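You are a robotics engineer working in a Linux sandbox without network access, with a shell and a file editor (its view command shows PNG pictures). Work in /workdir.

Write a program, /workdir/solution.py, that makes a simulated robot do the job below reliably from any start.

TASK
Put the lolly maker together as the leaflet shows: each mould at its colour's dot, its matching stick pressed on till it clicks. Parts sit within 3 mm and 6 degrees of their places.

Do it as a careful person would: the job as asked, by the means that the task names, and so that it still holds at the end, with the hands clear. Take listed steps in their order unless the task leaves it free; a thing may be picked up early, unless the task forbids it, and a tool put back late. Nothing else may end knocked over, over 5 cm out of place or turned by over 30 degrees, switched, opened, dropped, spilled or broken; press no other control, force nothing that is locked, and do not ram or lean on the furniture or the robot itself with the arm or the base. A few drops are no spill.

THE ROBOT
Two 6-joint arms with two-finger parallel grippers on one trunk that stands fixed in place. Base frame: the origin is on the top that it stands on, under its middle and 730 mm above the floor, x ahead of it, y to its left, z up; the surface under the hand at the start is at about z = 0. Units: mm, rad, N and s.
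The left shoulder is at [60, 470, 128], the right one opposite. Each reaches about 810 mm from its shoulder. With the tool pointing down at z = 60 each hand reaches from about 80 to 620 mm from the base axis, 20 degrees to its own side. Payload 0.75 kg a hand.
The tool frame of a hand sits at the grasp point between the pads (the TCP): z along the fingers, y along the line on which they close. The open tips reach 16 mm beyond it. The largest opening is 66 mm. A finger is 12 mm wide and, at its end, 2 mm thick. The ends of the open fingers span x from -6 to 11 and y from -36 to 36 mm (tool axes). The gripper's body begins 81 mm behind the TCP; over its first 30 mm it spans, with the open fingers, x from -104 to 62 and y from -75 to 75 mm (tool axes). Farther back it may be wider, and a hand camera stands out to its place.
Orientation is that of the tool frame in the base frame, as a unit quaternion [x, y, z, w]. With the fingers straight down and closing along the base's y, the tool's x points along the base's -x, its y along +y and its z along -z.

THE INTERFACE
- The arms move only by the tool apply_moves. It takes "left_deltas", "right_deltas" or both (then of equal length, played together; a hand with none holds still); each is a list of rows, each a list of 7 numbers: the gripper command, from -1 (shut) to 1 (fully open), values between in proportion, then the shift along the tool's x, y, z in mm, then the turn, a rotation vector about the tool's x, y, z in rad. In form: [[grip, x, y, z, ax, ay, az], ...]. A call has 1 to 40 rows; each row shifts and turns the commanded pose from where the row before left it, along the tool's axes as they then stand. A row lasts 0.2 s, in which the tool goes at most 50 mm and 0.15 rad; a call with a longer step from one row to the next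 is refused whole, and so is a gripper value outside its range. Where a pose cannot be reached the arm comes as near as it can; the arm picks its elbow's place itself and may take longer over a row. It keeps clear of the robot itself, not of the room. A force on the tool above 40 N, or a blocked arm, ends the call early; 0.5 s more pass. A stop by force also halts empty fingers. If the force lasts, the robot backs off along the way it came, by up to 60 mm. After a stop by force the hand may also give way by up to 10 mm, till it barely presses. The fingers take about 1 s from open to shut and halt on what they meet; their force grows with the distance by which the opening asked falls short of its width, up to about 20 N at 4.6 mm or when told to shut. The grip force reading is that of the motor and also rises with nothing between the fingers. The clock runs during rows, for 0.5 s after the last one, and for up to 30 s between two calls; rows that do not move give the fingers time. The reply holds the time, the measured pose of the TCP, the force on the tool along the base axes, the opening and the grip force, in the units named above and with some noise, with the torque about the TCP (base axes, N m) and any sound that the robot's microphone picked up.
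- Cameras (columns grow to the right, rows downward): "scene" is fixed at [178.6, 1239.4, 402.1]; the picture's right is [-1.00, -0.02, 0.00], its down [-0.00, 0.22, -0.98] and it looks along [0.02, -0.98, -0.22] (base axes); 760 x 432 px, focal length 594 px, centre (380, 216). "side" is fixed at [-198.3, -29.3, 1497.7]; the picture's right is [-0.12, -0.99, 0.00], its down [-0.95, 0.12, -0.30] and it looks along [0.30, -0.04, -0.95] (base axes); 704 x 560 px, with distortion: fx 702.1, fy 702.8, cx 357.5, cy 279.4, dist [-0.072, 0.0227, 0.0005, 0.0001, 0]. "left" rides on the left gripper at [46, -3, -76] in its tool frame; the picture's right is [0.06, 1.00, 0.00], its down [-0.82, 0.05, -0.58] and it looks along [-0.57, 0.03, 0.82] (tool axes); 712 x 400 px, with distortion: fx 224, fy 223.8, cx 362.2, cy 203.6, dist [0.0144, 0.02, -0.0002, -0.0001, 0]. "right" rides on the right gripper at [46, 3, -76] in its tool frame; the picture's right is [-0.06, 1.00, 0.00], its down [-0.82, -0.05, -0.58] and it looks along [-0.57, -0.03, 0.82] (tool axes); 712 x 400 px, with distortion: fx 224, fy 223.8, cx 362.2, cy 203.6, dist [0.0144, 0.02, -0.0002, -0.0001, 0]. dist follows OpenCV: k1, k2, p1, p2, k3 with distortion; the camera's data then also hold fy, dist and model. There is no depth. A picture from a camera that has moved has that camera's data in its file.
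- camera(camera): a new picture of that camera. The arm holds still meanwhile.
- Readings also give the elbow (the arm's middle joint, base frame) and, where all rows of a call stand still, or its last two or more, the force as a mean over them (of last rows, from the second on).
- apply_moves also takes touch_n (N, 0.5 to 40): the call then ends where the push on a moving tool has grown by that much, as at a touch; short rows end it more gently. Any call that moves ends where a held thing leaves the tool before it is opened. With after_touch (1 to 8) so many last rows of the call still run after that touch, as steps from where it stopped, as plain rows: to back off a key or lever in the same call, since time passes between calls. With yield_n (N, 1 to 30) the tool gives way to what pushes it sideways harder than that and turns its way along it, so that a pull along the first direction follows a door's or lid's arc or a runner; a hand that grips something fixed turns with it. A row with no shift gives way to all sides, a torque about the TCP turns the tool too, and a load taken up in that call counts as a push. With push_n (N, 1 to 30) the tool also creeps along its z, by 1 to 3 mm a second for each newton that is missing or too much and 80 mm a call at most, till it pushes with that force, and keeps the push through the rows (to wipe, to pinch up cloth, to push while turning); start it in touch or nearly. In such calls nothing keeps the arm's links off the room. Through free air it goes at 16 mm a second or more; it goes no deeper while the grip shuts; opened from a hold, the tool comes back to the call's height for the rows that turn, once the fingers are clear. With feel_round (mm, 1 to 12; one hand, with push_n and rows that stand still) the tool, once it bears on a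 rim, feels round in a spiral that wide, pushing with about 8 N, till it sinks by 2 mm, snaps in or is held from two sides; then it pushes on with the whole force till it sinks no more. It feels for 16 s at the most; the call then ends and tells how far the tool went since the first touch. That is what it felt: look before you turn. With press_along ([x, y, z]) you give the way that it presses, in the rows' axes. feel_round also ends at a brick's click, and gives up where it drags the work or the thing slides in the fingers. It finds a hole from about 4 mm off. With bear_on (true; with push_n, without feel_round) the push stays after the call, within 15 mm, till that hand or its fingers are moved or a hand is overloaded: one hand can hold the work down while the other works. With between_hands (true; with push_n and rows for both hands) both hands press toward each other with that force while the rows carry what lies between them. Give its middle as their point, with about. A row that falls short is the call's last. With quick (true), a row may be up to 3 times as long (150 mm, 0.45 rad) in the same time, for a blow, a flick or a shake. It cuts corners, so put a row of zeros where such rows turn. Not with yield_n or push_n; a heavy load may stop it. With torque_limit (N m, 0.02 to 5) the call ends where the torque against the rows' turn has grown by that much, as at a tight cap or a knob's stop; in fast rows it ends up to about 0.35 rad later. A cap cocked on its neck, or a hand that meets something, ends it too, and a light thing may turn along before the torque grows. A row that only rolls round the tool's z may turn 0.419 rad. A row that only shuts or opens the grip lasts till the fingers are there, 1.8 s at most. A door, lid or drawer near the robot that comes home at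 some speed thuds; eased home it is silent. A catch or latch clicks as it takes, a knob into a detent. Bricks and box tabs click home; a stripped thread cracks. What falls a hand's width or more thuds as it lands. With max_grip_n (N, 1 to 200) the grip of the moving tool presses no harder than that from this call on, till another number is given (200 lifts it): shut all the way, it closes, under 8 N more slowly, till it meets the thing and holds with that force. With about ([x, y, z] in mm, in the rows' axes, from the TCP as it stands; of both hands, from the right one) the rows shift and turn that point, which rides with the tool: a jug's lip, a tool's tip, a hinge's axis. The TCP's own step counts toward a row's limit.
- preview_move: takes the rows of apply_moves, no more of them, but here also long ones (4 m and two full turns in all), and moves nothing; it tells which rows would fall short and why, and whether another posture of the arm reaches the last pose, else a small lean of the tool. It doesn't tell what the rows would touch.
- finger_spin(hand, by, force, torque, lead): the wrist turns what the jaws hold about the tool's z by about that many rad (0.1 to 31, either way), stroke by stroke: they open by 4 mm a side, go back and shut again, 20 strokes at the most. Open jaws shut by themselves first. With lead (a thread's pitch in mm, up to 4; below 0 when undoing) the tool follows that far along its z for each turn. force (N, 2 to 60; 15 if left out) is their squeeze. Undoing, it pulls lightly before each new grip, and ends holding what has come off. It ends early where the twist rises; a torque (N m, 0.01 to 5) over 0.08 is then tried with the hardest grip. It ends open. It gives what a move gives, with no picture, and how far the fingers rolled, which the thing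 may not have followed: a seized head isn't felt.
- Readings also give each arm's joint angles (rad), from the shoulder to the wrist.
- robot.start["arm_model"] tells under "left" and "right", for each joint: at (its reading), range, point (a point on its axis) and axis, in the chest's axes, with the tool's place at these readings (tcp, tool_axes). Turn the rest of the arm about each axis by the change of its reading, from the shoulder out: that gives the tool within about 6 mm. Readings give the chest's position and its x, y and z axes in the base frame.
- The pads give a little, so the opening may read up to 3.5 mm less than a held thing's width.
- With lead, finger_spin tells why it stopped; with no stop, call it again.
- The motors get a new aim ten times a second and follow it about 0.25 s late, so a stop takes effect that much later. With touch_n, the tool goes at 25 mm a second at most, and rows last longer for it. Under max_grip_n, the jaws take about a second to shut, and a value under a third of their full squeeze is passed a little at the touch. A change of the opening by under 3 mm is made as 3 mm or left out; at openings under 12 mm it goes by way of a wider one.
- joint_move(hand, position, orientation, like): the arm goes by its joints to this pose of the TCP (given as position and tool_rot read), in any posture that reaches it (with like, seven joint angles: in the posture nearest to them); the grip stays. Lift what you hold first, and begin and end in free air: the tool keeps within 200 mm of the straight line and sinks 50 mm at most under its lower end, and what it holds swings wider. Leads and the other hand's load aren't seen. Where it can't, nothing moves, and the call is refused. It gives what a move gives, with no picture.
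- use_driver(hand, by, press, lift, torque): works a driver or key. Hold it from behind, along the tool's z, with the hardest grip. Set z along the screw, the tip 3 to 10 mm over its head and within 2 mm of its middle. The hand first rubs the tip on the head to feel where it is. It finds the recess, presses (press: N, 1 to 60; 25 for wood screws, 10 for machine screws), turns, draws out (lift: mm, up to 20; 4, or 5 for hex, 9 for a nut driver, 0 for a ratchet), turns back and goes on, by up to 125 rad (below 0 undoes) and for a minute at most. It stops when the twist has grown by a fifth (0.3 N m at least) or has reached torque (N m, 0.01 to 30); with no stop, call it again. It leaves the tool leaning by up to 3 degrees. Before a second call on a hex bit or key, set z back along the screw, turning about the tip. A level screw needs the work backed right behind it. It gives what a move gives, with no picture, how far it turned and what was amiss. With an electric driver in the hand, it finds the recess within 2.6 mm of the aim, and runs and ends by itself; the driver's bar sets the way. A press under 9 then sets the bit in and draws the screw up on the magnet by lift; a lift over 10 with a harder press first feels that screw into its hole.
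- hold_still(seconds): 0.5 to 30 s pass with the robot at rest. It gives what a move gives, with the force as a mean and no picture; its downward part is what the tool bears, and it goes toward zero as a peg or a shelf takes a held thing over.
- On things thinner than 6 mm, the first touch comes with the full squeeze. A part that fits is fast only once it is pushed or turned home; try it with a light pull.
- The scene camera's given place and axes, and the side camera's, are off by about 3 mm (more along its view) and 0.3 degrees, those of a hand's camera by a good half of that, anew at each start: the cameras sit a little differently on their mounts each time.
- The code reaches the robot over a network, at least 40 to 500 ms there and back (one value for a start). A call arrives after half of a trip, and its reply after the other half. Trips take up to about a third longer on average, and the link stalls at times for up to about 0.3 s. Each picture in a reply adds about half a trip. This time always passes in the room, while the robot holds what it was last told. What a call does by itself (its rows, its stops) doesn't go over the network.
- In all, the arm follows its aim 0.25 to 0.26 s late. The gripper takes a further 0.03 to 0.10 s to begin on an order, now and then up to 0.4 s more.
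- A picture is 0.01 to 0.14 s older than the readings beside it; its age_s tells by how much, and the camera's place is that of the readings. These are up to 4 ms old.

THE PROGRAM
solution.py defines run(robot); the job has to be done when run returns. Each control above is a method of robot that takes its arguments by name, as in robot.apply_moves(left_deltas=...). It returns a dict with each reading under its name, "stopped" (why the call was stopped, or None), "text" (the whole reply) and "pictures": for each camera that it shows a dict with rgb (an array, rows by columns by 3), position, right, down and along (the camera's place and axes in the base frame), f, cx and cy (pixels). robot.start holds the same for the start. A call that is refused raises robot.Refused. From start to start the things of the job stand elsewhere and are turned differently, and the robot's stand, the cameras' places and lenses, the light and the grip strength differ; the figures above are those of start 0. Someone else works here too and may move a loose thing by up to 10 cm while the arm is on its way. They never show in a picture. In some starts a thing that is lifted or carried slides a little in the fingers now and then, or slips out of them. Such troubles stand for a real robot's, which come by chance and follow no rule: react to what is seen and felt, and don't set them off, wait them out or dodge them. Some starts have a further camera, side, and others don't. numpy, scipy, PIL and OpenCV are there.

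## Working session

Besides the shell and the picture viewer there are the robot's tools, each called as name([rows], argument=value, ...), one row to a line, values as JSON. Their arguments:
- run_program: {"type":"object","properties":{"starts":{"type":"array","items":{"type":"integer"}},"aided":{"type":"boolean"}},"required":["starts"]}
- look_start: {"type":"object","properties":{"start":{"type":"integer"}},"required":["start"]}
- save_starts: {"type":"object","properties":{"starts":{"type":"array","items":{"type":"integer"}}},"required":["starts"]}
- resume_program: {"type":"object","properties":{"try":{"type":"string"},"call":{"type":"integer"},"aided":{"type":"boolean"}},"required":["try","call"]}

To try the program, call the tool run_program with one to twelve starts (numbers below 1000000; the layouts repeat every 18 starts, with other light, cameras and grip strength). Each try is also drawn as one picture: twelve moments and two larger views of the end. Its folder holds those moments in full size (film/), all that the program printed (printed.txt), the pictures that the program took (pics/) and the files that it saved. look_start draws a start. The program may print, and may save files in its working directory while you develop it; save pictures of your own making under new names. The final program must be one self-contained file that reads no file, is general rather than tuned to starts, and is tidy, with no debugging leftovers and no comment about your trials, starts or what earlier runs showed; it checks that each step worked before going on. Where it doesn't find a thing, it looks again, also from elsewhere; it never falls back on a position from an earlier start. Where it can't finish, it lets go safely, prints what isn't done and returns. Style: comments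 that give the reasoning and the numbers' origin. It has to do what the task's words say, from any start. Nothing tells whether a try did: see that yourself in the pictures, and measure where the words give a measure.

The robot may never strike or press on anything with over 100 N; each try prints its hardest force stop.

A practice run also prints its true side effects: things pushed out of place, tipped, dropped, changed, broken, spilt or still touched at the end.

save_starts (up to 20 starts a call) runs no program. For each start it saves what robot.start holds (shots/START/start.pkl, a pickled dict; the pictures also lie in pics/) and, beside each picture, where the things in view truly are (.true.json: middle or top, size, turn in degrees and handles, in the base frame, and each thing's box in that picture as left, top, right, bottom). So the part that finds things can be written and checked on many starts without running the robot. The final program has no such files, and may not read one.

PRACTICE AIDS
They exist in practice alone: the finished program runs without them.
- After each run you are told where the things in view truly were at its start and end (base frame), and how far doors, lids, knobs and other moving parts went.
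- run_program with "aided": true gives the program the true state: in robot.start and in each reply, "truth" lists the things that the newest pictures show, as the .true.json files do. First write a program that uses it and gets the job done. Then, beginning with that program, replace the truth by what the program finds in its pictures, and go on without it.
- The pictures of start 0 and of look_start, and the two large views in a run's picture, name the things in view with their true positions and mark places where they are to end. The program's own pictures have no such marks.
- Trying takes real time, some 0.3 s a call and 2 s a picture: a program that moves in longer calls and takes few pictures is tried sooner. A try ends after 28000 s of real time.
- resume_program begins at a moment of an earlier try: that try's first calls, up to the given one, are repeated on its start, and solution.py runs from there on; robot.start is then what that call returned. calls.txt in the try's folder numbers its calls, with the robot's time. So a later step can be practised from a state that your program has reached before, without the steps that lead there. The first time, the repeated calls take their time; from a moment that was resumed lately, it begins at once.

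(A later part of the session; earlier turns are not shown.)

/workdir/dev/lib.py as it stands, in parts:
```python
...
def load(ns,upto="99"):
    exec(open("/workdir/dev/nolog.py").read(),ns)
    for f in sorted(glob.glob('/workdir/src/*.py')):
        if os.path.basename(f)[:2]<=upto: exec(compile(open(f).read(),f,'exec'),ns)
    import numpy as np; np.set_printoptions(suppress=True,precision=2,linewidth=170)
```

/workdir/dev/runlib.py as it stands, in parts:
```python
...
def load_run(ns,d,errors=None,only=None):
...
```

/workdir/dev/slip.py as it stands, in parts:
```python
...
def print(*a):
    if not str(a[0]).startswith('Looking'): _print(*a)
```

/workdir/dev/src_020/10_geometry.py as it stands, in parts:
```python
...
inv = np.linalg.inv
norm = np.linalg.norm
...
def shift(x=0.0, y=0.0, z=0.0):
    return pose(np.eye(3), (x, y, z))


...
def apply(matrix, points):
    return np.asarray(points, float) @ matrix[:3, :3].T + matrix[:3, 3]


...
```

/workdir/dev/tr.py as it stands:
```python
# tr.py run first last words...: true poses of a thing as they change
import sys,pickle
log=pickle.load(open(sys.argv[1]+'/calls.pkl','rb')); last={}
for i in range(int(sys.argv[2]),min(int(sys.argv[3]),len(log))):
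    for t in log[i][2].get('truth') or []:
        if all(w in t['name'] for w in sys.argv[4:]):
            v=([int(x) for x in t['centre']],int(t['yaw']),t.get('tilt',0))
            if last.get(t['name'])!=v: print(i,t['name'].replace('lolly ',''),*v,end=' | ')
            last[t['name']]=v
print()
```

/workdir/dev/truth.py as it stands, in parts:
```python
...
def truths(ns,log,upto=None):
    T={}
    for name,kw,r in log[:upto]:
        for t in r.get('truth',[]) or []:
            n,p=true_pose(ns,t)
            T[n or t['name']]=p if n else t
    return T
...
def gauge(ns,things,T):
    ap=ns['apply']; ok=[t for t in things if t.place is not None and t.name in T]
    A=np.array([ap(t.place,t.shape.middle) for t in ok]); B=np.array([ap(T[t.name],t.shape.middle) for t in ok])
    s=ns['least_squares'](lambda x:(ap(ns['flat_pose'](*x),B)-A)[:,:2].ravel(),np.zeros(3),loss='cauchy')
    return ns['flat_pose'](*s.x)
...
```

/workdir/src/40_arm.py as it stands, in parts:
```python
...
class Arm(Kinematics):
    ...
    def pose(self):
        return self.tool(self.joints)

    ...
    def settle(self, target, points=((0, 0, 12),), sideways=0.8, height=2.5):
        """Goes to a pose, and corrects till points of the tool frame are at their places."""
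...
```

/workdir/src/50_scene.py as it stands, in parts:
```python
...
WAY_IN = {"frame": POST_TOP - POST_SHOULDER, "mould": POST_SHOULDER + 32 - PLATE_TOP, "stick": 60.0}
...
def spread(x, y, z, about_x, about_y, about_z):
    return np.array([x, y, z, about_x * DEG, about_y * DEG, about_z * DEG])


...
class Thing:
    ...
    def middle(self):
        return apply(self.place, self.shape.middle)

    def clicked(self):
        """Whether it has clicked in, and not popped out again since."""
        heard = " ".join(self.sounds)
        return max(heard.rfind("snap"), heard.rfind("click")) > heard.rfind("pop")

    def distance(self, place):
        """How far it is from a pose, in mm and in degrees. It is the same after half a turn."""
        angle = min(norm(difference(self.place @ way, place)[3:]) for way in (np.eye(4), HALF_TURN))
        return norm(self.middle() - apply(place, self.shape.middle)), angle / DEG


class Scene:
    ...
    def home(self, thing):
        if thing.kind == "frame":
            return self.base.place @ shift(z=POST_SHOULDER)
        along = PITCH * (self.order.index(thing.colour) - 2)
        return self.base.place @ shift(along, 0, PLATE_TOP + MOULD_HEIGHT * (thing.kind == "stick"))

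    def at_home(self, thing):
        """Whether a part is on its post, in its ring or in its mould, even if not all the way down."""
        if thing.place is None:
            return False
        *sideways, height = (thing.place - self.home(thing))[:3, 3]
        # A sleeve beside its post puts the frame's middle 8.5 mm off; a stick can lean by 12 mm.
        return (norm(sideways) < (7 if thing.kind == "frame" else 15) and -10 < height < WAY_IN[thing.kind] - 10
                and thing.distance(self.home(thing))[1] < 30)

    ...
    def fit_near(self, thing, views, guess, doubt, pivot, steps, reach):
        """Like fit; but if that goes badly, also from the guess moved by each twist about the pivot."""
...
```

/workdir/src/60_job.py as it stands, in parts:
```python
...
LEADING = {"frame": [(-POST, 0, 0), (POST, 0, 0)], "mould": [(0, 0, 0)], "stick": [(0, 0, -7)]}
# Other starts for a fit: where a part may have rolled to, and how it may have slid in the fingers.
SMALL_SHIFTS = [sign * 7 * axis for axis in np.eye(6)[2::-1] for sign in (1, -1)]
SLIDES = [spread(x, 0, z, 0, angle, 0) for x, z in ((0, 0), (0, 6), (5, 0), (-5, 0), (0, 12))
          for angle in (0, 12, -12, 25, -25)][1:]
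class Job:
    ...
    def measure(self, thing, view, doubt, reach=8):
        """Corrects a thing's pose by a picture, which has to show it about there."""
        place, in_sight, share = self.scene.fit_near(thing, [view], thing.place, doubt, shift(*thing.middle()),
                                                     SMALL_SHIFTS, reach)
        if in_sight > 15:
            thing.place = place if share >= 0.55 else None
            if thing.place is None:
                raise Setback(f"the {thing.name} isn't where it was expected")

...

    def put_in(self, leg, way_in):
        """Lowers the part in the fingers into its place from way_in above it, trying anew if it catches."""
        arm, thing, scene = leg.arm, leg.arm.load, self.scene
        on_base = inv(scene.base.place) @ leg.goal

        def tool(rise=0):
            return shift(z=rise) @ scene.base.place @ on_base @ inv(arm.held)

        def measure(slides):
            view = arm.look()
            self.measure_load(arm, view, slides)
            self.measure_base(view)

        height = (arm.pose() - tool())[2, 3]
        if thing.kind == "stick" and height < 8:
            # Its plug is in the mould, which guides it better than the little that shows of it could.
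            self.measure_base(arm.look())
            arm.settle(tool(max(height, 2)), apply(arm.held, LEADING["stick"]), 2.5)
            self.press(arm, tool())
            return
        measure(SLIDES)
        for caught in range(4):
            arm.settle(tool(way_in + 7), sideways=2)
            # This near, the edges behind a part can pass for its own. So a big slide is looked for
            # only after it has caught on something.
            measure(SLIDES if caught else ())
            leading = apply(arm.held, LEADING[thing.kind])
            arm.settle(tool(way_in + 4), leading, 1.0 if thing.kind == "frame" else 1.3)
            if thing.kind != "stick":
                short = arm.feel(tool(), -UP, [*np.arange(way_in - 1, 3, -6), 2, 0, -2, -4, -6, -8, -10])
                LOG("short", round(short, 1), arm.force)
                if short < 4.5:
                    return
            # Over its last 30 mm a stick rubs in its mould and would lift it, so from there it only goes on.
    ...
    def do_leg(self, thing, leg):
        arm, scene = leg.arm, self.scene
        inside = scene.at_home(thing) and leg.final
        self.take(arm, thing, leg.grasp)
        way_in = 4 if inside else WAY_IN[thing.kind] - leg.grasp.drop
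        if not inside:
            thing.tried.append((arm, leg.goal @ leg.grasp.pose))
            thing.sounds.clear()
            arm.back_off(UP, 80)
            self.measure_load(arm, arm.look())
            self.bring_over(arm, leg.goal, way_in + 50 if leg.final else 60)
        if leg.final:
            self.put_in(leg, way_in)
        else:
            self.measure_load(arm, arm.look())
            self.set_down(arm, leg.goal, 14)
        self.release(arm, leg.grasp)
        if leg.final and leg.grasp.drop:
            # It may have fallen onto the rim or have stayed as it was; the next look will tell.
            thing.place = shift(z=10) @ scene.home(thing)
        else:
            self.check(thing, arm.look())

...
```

```bash
cd /workdir && python3 dev/ins.py runs/020_start53 510 534 md | grep -v "fit base\|mould n" | cut -c1-130; python3 dev/tr.py runs/020_start53 506 540 orange stick | cut -c1-900
```

```text
510 LEG orange stick Rx0 2.6 True
510   r rows28 [286.7 -55.6 204.8] F[-10. -19.  -8.] o23.7 g0.1  
511 fit orange stick n48 sh0.83 moved 16.2/1.4 z115.4 1.5,2.7,-1.1 ax18.3 ro1.7
512   r rows7 [302.6 -56.8 165.2] F[2. 4. 8.] o23.7 g0.1  
513 settle 0 [[0.4, -0.9, -0.1]]
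513 fit orange stick n55 sh0.75 moved 1.3/2.7 z116.5 2.2,3.0,-0.1 ax18.8 ro4.2
514   r rows2 [305.6 -55.4 159.3] F[-12. -19.  -6.] o23.7 g0.2  
515   r rows2 [303.1 -54.4 152.7] F[2. 2. 6.] o23.7 g0.2  
516   r rows2 [303.9 -56.  145.5] F[2. 3. 6.] o23.7 g0.0  
517   r rows2 [303.3 -56.1 140.7] F[3. 3. 7.] o23.7 g0.1  
518   r rows1 [302.7 -55.2 138.6] F[3. 5. 7.] o23.7 g0.0  
519 settle 0 [[-0.7, 0.5, 0.4]]
519   r rows3 [302.7 -55.2 137.4] F[4. 6. 8.] o10.5 g28.1  
520 fit orange stick n36 sh0.81 moved 0.6/8.9 z116.7 2.4,2.9,2.1 ax22.1 ro12.9
521   r rows5 [284.6 -56.  137.3] F[ 9. 17.  7.] o10.5 g27.5  
522   r rows3 [283.8 -56.7 132.5] F[ 2.  0. 10.] o10.5 g27.3  
523 settle 1 [[1.5, -0.2, 2.2]]
523 fit orange stick n37 sh0.95 moved 3.2/27.0 z113.9 1.4,0.4,4.1 ax27.7 ro27.5
524   r rows6 [291.7 -55.7 128.5] F[-11. -15.   5.] o10.5 g28.1  
525   r rows1 [290.3 -56.  128.1] F[ 2. -2. 15.] o10.4 g28.1  
526 settle 1 [[0.3, 0.9, 5.0]]
526   r rows1 [290.3 -56.  128.1] F[ 3. -0. 14.] o10.4 g28.2  
527 settle 0 [[0.3, 0.9, 4.0]]
527   r rows1 [290.3 -56.  128.1] F[ 0. -5. 16.] o10.4 g28.1  
528   r rows1 [290.3 -56.  128.1] F[ 3.  1. 20.] o10.4 g28.1  
529   r rows1 [290.7 -56.  125.2] F[ 6.  4. 22.] o10.7 g27.8  
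530   r rows2 [290.5 -55.3 124.7] F[ 5.  2. 21.] o10.4 g28.3  
531   r rows1 [290.6 -55.5 124. ] F[10.  8. 26.] o10.4 g27.9  
532   r rows1 [290.8 -55.3 124. ] F[ 9.  7. 25.] o10.4 g28.2  
533   r rows1 [289.7 -54.8 123.5] F[11. 11. 30.] o10.4 g28.4  
534   r rows2 [289.6 -55.  123.7] F[11. 13. 32.] o10.4 g27.8  
506 orange stick [282, -56, 109] -91 1 | 507 orange stick [283, -56, 109] -91 1 | 509 orange stick [295, -56, 107] -91 18 | 519 orange stick [295, -55, 105] -91 18 | 521 orange stick [284, -55, 105] -91 4 | 522 orange stick [283, -56, 100] -91 4 | 524 orange stick [285, -55, 97] -90 9 | 525 orange stick [284, -55, 97] -90 9 | 526 orange stick [284, -56, 97] -90 9 | 529 orange stick [287, -55, 95] -90 2 | 530 orange stick [288, -55, 94] -90 1 | 531 orange stick [288, -55, 94] -90 2 | 532 orange stick [288, -55, 94] -90 3 | 533 orange stick [288, -54, 94] -90 3 | 534 orange stick [288, -54, 94] -90 4 | 536 orange stick [288, -55, 94] -90 4 | 537 orange stick [286, -56, 94] -90 5 | 538 orange stick [279, -54, 90] -90 5 | 
```

View /workdir/v/t.png

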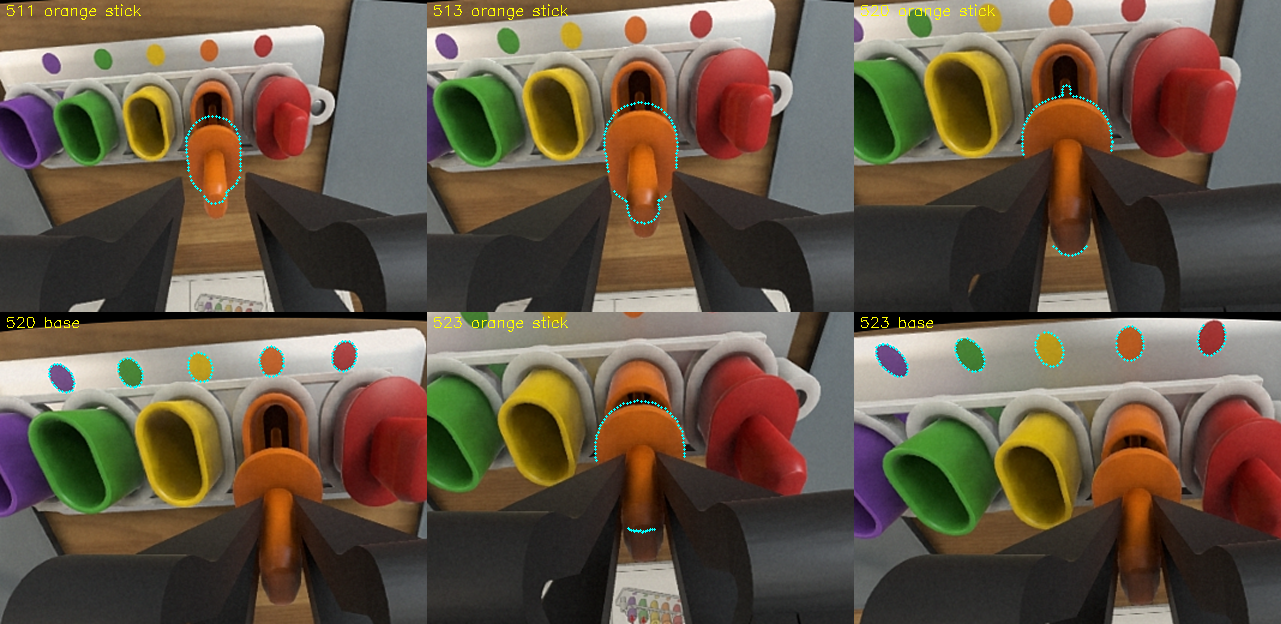

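```bash
cd /workdir && cat > dev/s16.py <<'E'
# first look at a stick that was let go into its mould: with and without leaning starts
import sys,pickle,glob; sys.path.insert(0,'dev'); import numpy as np,truth,lib,runlib,collections; lib.load(globals(),'55')
SMALL=[sign*7*axis for axis in np.eye(6)[2::-1] for sign in (1,-1)]
LEANS=[spread(s*x,s*y,8,-s*1.15*y,s*1.15*x,0) for x,y in((0,15),(8,0)) for s in(1,-1)]
R=[]
for d in [d for a in sys.argv[1:] for d in sorted(glob.glob(f'runs/{a}*'))]:
    try: notes=pickle.load(open(d+'/notes.pkl','rb'))
    except Exception: continue
    fits=[]; leg=prev=None
    for k,w,i in notes:
        if k=='leg': prev,leg,idx=leg,w,0
        if k=='setback': leg=None
        if k=='fit' and leg and prev and w[0]==leg[0]==prev[0] and 'stick' in w[0] and prev[3] and prev[1][1]=='y':
            idx+=1
            if idx<=2: fits.append((idx,w))
    log,arms,views=runlib.load_run(globals(),d,only={w[5] for i,w in fits})
    sc=Scene(); TH={t.name:t for t in [sc.base,sc.frame,sc.holders]+sc.moulds+sc.sticks}
    sv=[n for n in notes if n[0]=='survey'][0]
    for k,p in sv[1].items(): TH[k].place=p
    G=truth.gauge(globals(),list(TH.values()),truth.truths(globals(),log,sv[2]))
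    for idx,(name,guess,place,n,share,vn) in fits:
        T=truth.truths(globals(),log,vn+1); v=views[vn]; th=TH[name]
        for k,t in TH.items():
            if k in T and k!='holders': t.place=G@T[k]
        t=G@T[name]; tilt=lambda p: np.degrees(np.arccos(np.clip(p[2,2],-1,1)))
        err=lambda p:(norm(apply(p,(0,0,-10))-apply(t,(0,0,-10))),abs(tilt(p)-tilt(t)))
        if idx==1:
            p,n2,s=sc.fit_near(th,[v],guess,spread(3,3,3,4,4,4),guess@shift(*th.shape.middle),LEANS+SMALL,8); old=place
        else:
            p,n2,s=sc.fit_near(th,[v],p,spread(1.5,1.5,1.5,2,2,2),p@shift(*th.shape.middle),SMALL,5)
            R.append((tilt(t),*err(place),share,*err(p),s))
            if max(err(place)+err(p))>5: print(d[5:],vn,'true tilt %.0f old %.0f/%.0f sh%.2f new %.0f/%.0f sh%.2f'%R[-1])
R=np.array(R); print(len(R),np.percentile(R,[50,90,97],0).round(1))
E
python3 dev/s16.py 015 016 017 018 020
```

```text
015_start8 553 true tilt 18 old 6/14 sh0.74 new 4/2 sh0.98
015_start9 493 true tilt 15 old 3/9 sh0.77 new 4/0 sh0.89
015_start9 573 true tilt 15 old 3/11 sh0.66 new 3/1 sh0.93
016_start15 744 true tilt 19 old 1/16 sh0.69 new 1/2 sh0.89
017_start11 575 true tilt 2 old 5/1 sh0.90 new 6/0 sh0.80
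017_start11 698 true tilt 3 old 6/1 sh0.86 new 6/0 sh0.76
018_start36 614 true tilt 28 old 5/26 sh0.98 new 2/8 sh1.00
020_start34 514 true tilt 9 old 3/7 sh0.60 new 4/7 sh0.51
020_start39 546 true tilt 1 old 6/1 sh0.87 new 3/0 sh1.00
020_start41 521 true tilt 35 old 11/32 sh0.42 new 10/32 sh0.55
020_start42 790 true tilt 1 old 6/1 sh0.86 new 2/0 sh0.94
020_start53 513 true tilt 18 old 2/14 sh0.75 new 1/2 sh0.92
020_start53 756 true tilt 18 old 1/13 sh0.74 new 2/1 sh0.86
169 [[ 1.   1.3  0.7  1.   1.3  0.7  1. ]
 [ 5.   2.8  1.8  1.   2.9  1.7  1. ]
 [17.9  5.  13.4  1.   3.9  2.3  1. ]]
```

```bash
cd /workdir && python3 - <<'E'
import sys; sys.path.insert(0,'dev'); from sub import sub
sub('src/60_job.py',
('''# Other starts for a fit: where a part may have rolled to, and how it may have slid in the fingers.
SMALL_SHIFTS = [sign * 7 * axis for axis in np.eye(6)[2::-1] for sign in (1, -1)]
''','''# Other first guesses for a fit: where a part may have rolled to, how a stick leans if its plug has
# landed on the mould's rim, and how a part may have slid in the fingers.
SMALL_SHIFTS = [sign * 7 * axis for axis in np.eye(6)[2::-1] for sign in (1, -1)]
LEANS = [spread(x, y, 8, -1.15 * y, 1.15 * x, 0) for x, y in ((0, 15), (0, -15), (8, 0), (-8, 0))]
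'''),
('''        place, in_sight, share = self.scene.fit_near(thing, [view], thing.place, doubt, shift(*thing.middle()),
                                                     SMALL_SHIFTS, reach)
''','''        steps = (LEANS if thing.kind == "stick" and self.scene.at_home(thing) else []) + SMALL_SHIFTS
        place, in_sight, share = self.scene.fit_near(thing, [view], thing.place, doubt,
                                                     thing.place @ shift(*thing.shape.middle), steps, reach)
'''),
('''    def put_in(self, leg, way_in):
        """Lowers the part in the fingers into its place from way_in above it, trying anew if it catches."""
        arm, thing, scene = leg.arm, leg.arm.load, self.scene
        on_base = inv(scene.base.place) @ leg.goal
''','''    def put_in(self, leg, inside):
        """Lowers the part in the fingers into its place, trying anew if it catches."""
        arm, thing, scene = leg.arm, leg.arm.load, self.scene
        on_base = inv(scene.base.place) @ leg.goal
        way_in = 4 if inside else WAY_IN[thing.kind] - leg.grasp.drop
'''),
('''        measure(SLIDES)
        for caught in range(4):
            arm.settle(tool(way_in + 7), sideways=2)
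            # This near, the edges behind a part can pass for its own. So a big slide is looked for
            # only after it has caught on something.
''','''        # The edges behind a part can pass for its own, so a big slide is looked for only after it
        # has been carried or has caught on something.
        measure(() if inside else SLIDES)
        for caught in range(4):
            arm.settle(tool(way_in + 7), sideways=2)
'''),
('''        way_in = 4 if inside else WAY_IN[thing.kind] - leg.grasp.drop
        if not inside:
            thing.tried''','''        if not inside:
            thing.tried'''),
('way_in + 50 if leg.final else 60)','WAY_IN[thing.kind] - leg.grasp.drop + 50 if leg.final else 60)'),
('self.put_in(leg, way_in)','self.put_in(leg, inside)'))
E
python3 dev/ins.py runs/018_start36 610 630 md | grep -v "fit base\|mould n" | cut -c1-130; python3 dev/tr.py runs/018_start36 604 640 green | cut -c1-1200
```

```text
610   r rows9 [ 279.2 -229.3  151.7] F[12.  5. -8.] o35.7 g0.0  
611 LEG green stick Rx0 2.7 True
611   r rows28 [ 282.9 -144.7  201.8] F[ -8. -12.  -5.] o23.7 g0.0  
612 fit green stick n52 sh0.87 moved 16.0/1.7 z107.9 -4.0,4.6,-0.0 ax28.4 ro1.4
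613   r rows7 [ 265.5 -143.2  156.4] F[10. 14.  2.] o23.7 g0.1  
614 settle 0 [[-1.3, -0.0, -1.5]]
614 fit green stick n52 sh0.98 moved 1.0/0.9 z108.0 -4.9,4.8,0.1 ax28.7 ro2.3
615   r rows1 [ 265.3 -143.2  150.5] F[10. 14.  2.] o23.7 g0.0  
616   r rows1 [ 264.5 -142.6  146.4] F[ 9. 14.  2.] o23.7 g0.0  
617   r rows3 [ 265.8 -143.7  138.4] F[1. 2. 6.] o23.7 g0.1  
618   r rows2 [ 266.4 -143.1  132.3] F[0. 2. 6.] o23.7 g0.1  
619   r rows1 [ 266.1 -142.   130.3] F[ 5.  6. 12.] o23.7 g0.3  
620   r rows1 [ 265.1 -142.2  130.3] F[2. 0. 8.] o23.7 g0.1  
621   r rows1 [ 265.6 -142.8  130.3] F[3. 5. 9.] o23.7 g0.2  
622 settle 2 [[-0.4, 0.3, 0.2]]
622   r rows3 [ 265.2 -143.5  130.3] F[-1. -1.  4.] o10.7 g23.3  
623 fit green stick n51 sh1.00 moved 0.8/15.2 z107.5 -4.1,3.5,0.2 ax29.0 ro17.6
624   r rows5 [ 287.5 -143.8  132.7] F[-12. -12.  -0.] o10.5 g23.7  
625   r rows1 [ 288.1 -144.   132. ] F[-12. -11.   2.] o10.5 g23.3  
626 settle 1 [[-1.5, 0.1, 1.9]]
626 fit green stick n66 sh0.89 moved 0.8/0.8 z111.6 -1.2,0.7,0.6 ax5.1 ro0.5
627   r rows2 [ 291.3 -144.   124.4] F[2. 2. 6.] o10.5 g23.1  
628   r rows2 [ 292.4 -145.3  123.7] F[ 9.  9. -3.] o10.5 g22.9  
629   r rows1 [ 290.7 -144.7  126. ] F[13. 14.  0.] o10.5 g22.8  
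630 settle 2 [[0.8, -0.7, -0.3]]
630   r rows1 [ 289.2 -145.   126.1] F[13. 14. -1.] o10.5 g22.9  
604 green mould [279, -144, 57] -90 0 | 604 green stick [280, -145, 124] -90 1 | 605 green mould [280, -144, 57] -90 1 | 605 green stick [280, -144, 120] -90 1 | 606 green mould [280, -143, 57] -90 2 | 606 green stick [281, -144, 116] -90 1 | 607 green mould [280, -144, 57] -91 1 | 607 green stick [281, -145, 106] -90 1 | 608 green mould [280, -144, 57] -91 0 | 608 green stick [281, -145, 104] -90 1 | 609 green mould [280, -144, 57] -90 0 | 609 green stick [278, -144, 104] -90 6 | 610 green mould [281, -144, 57] -89 0 | 610 green stick [268, -144, 99] -89 28 | 619 green mould [280, -143, 57] -89 1 | 619 green stick [267, -143, 98] -90 23 | 620 green mould [280, -143, 57] -89 2 | 620 green stick [266, -143, 98] -89 24 | 622 green mould [280, -144, 57] -91 1 | 622 green stick [267, -144, 98] -91 23 | 624 green mould [281, -144, 57] -90 2 | 624 green stick [279, -144, 101] -90 6 | 625 green mould [281, -144, 57] -90 1 | 625 green stick [280, -144, 101] -90 5 | 627 green mould [281, -144, 57] -90 0 | 627 green stick [283, -144, 93] -90 4 | 628 green stick [283, -145, 93] -90 4 | 629 green stick [282, -145, 95] -90 5 | 630 green mould [281, -144, 57] -90 1 | 630 green stick [280, -145, 
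```

View /workdir/v/t.png

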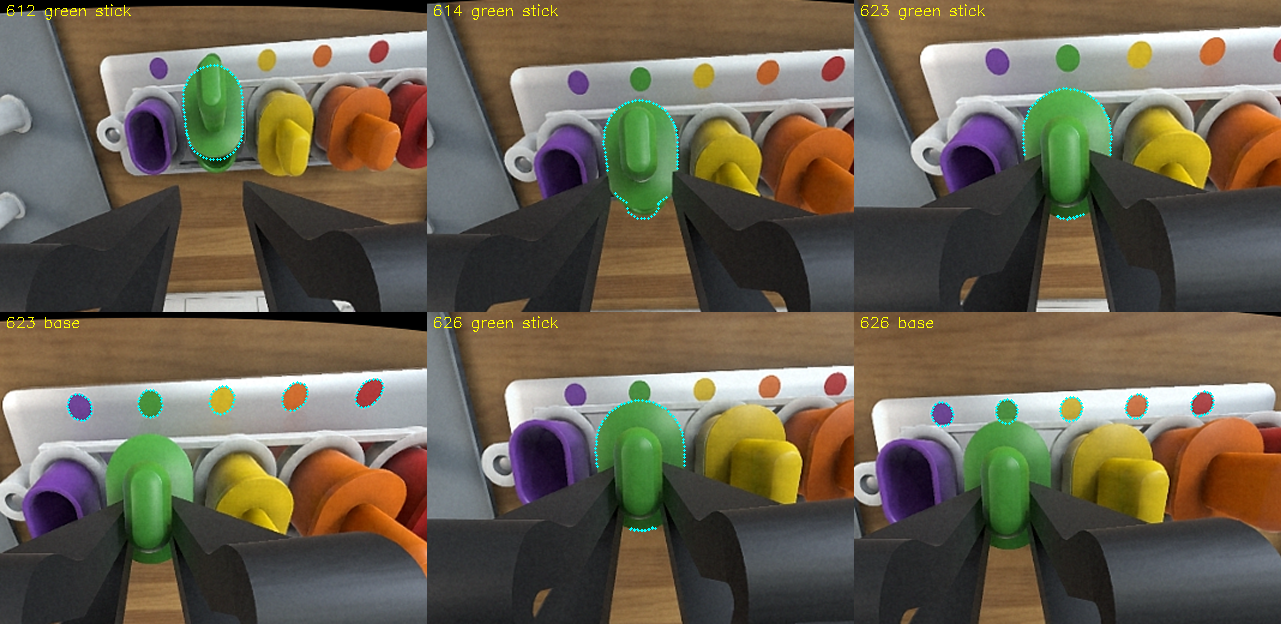

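```bash
cd /workdir && python3 - <<'E'
import sys; sys.path.insert(0,'dev'); from sub import sub
sub('src/60_job.py',
('''        height = (arm.pose() - tool())[2, 3]
        if thing.kind == "stick" and height < 8:
''','''        if inside and thing.kind == "stick" and (thing.clicked() or thing.distance(scene.home(thing))[0] < 8):
'''),
('arm.settle(tool(max(height, 2)), apply','arm.settle(tool(max((arm.pose() - tool())[2, 3], 2)), apply'))
sub('src/50_scene.py',
('''        *sideways, height = (thing.place - self.home(thing))[:3, 3]
        # A sleeve beside its post puts the frame's middle 8.5 mm off; a stick can lean by 12 mm.
''','''        bottom = (0, 0, thing.shape.vertices[:, 2].min())
        *sideways, height = apply(thing.place - self.home(thing), bottom)
        # A sleeve beside its post puts the frame's middle 8.5 mm off, a blade beside its mould its tip 15.5.
'''))
E
python3 dev/p2.py runs/020_start41 1 "orange stick" | cut -c1-200 | tail -2; python3 dev/q1.py 5 | cut -c1-300; ./build.sh dev/rec.py
```

```text
found orange stick 5 0.94
found bb:0.5/0 ff:1.9/1 rm:0.6/2 om:1.3/14 ym:0.9/1 gm:1.0/3 pm:1.1/2 rs:1.3/1 os:0.2/1 ys:0.8/1 gs:0.7/1 ps:0.6/1
{'frame': 30, 'mould': 202, 'stick': 418}
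5 27s ff:Lx0(9)@120,60>Rx0(1) rm:Ly0(5) om:Ly15(7) ym:Ry30(9) gm:Ly30(9) pm:Lx0(12)@180,0>Ry0(5) rs:Ry77(31)@120,-60>Ly70(13)>Rx0(3) os:Ry63(36)@420,-30>Ry63(14)>Rx0(3) ys:Ry70(19)>Rx0(3) gs:Rby135(28)@420,-180>Ry70(13)>Rx0(3) ps:Rx0(3)
```

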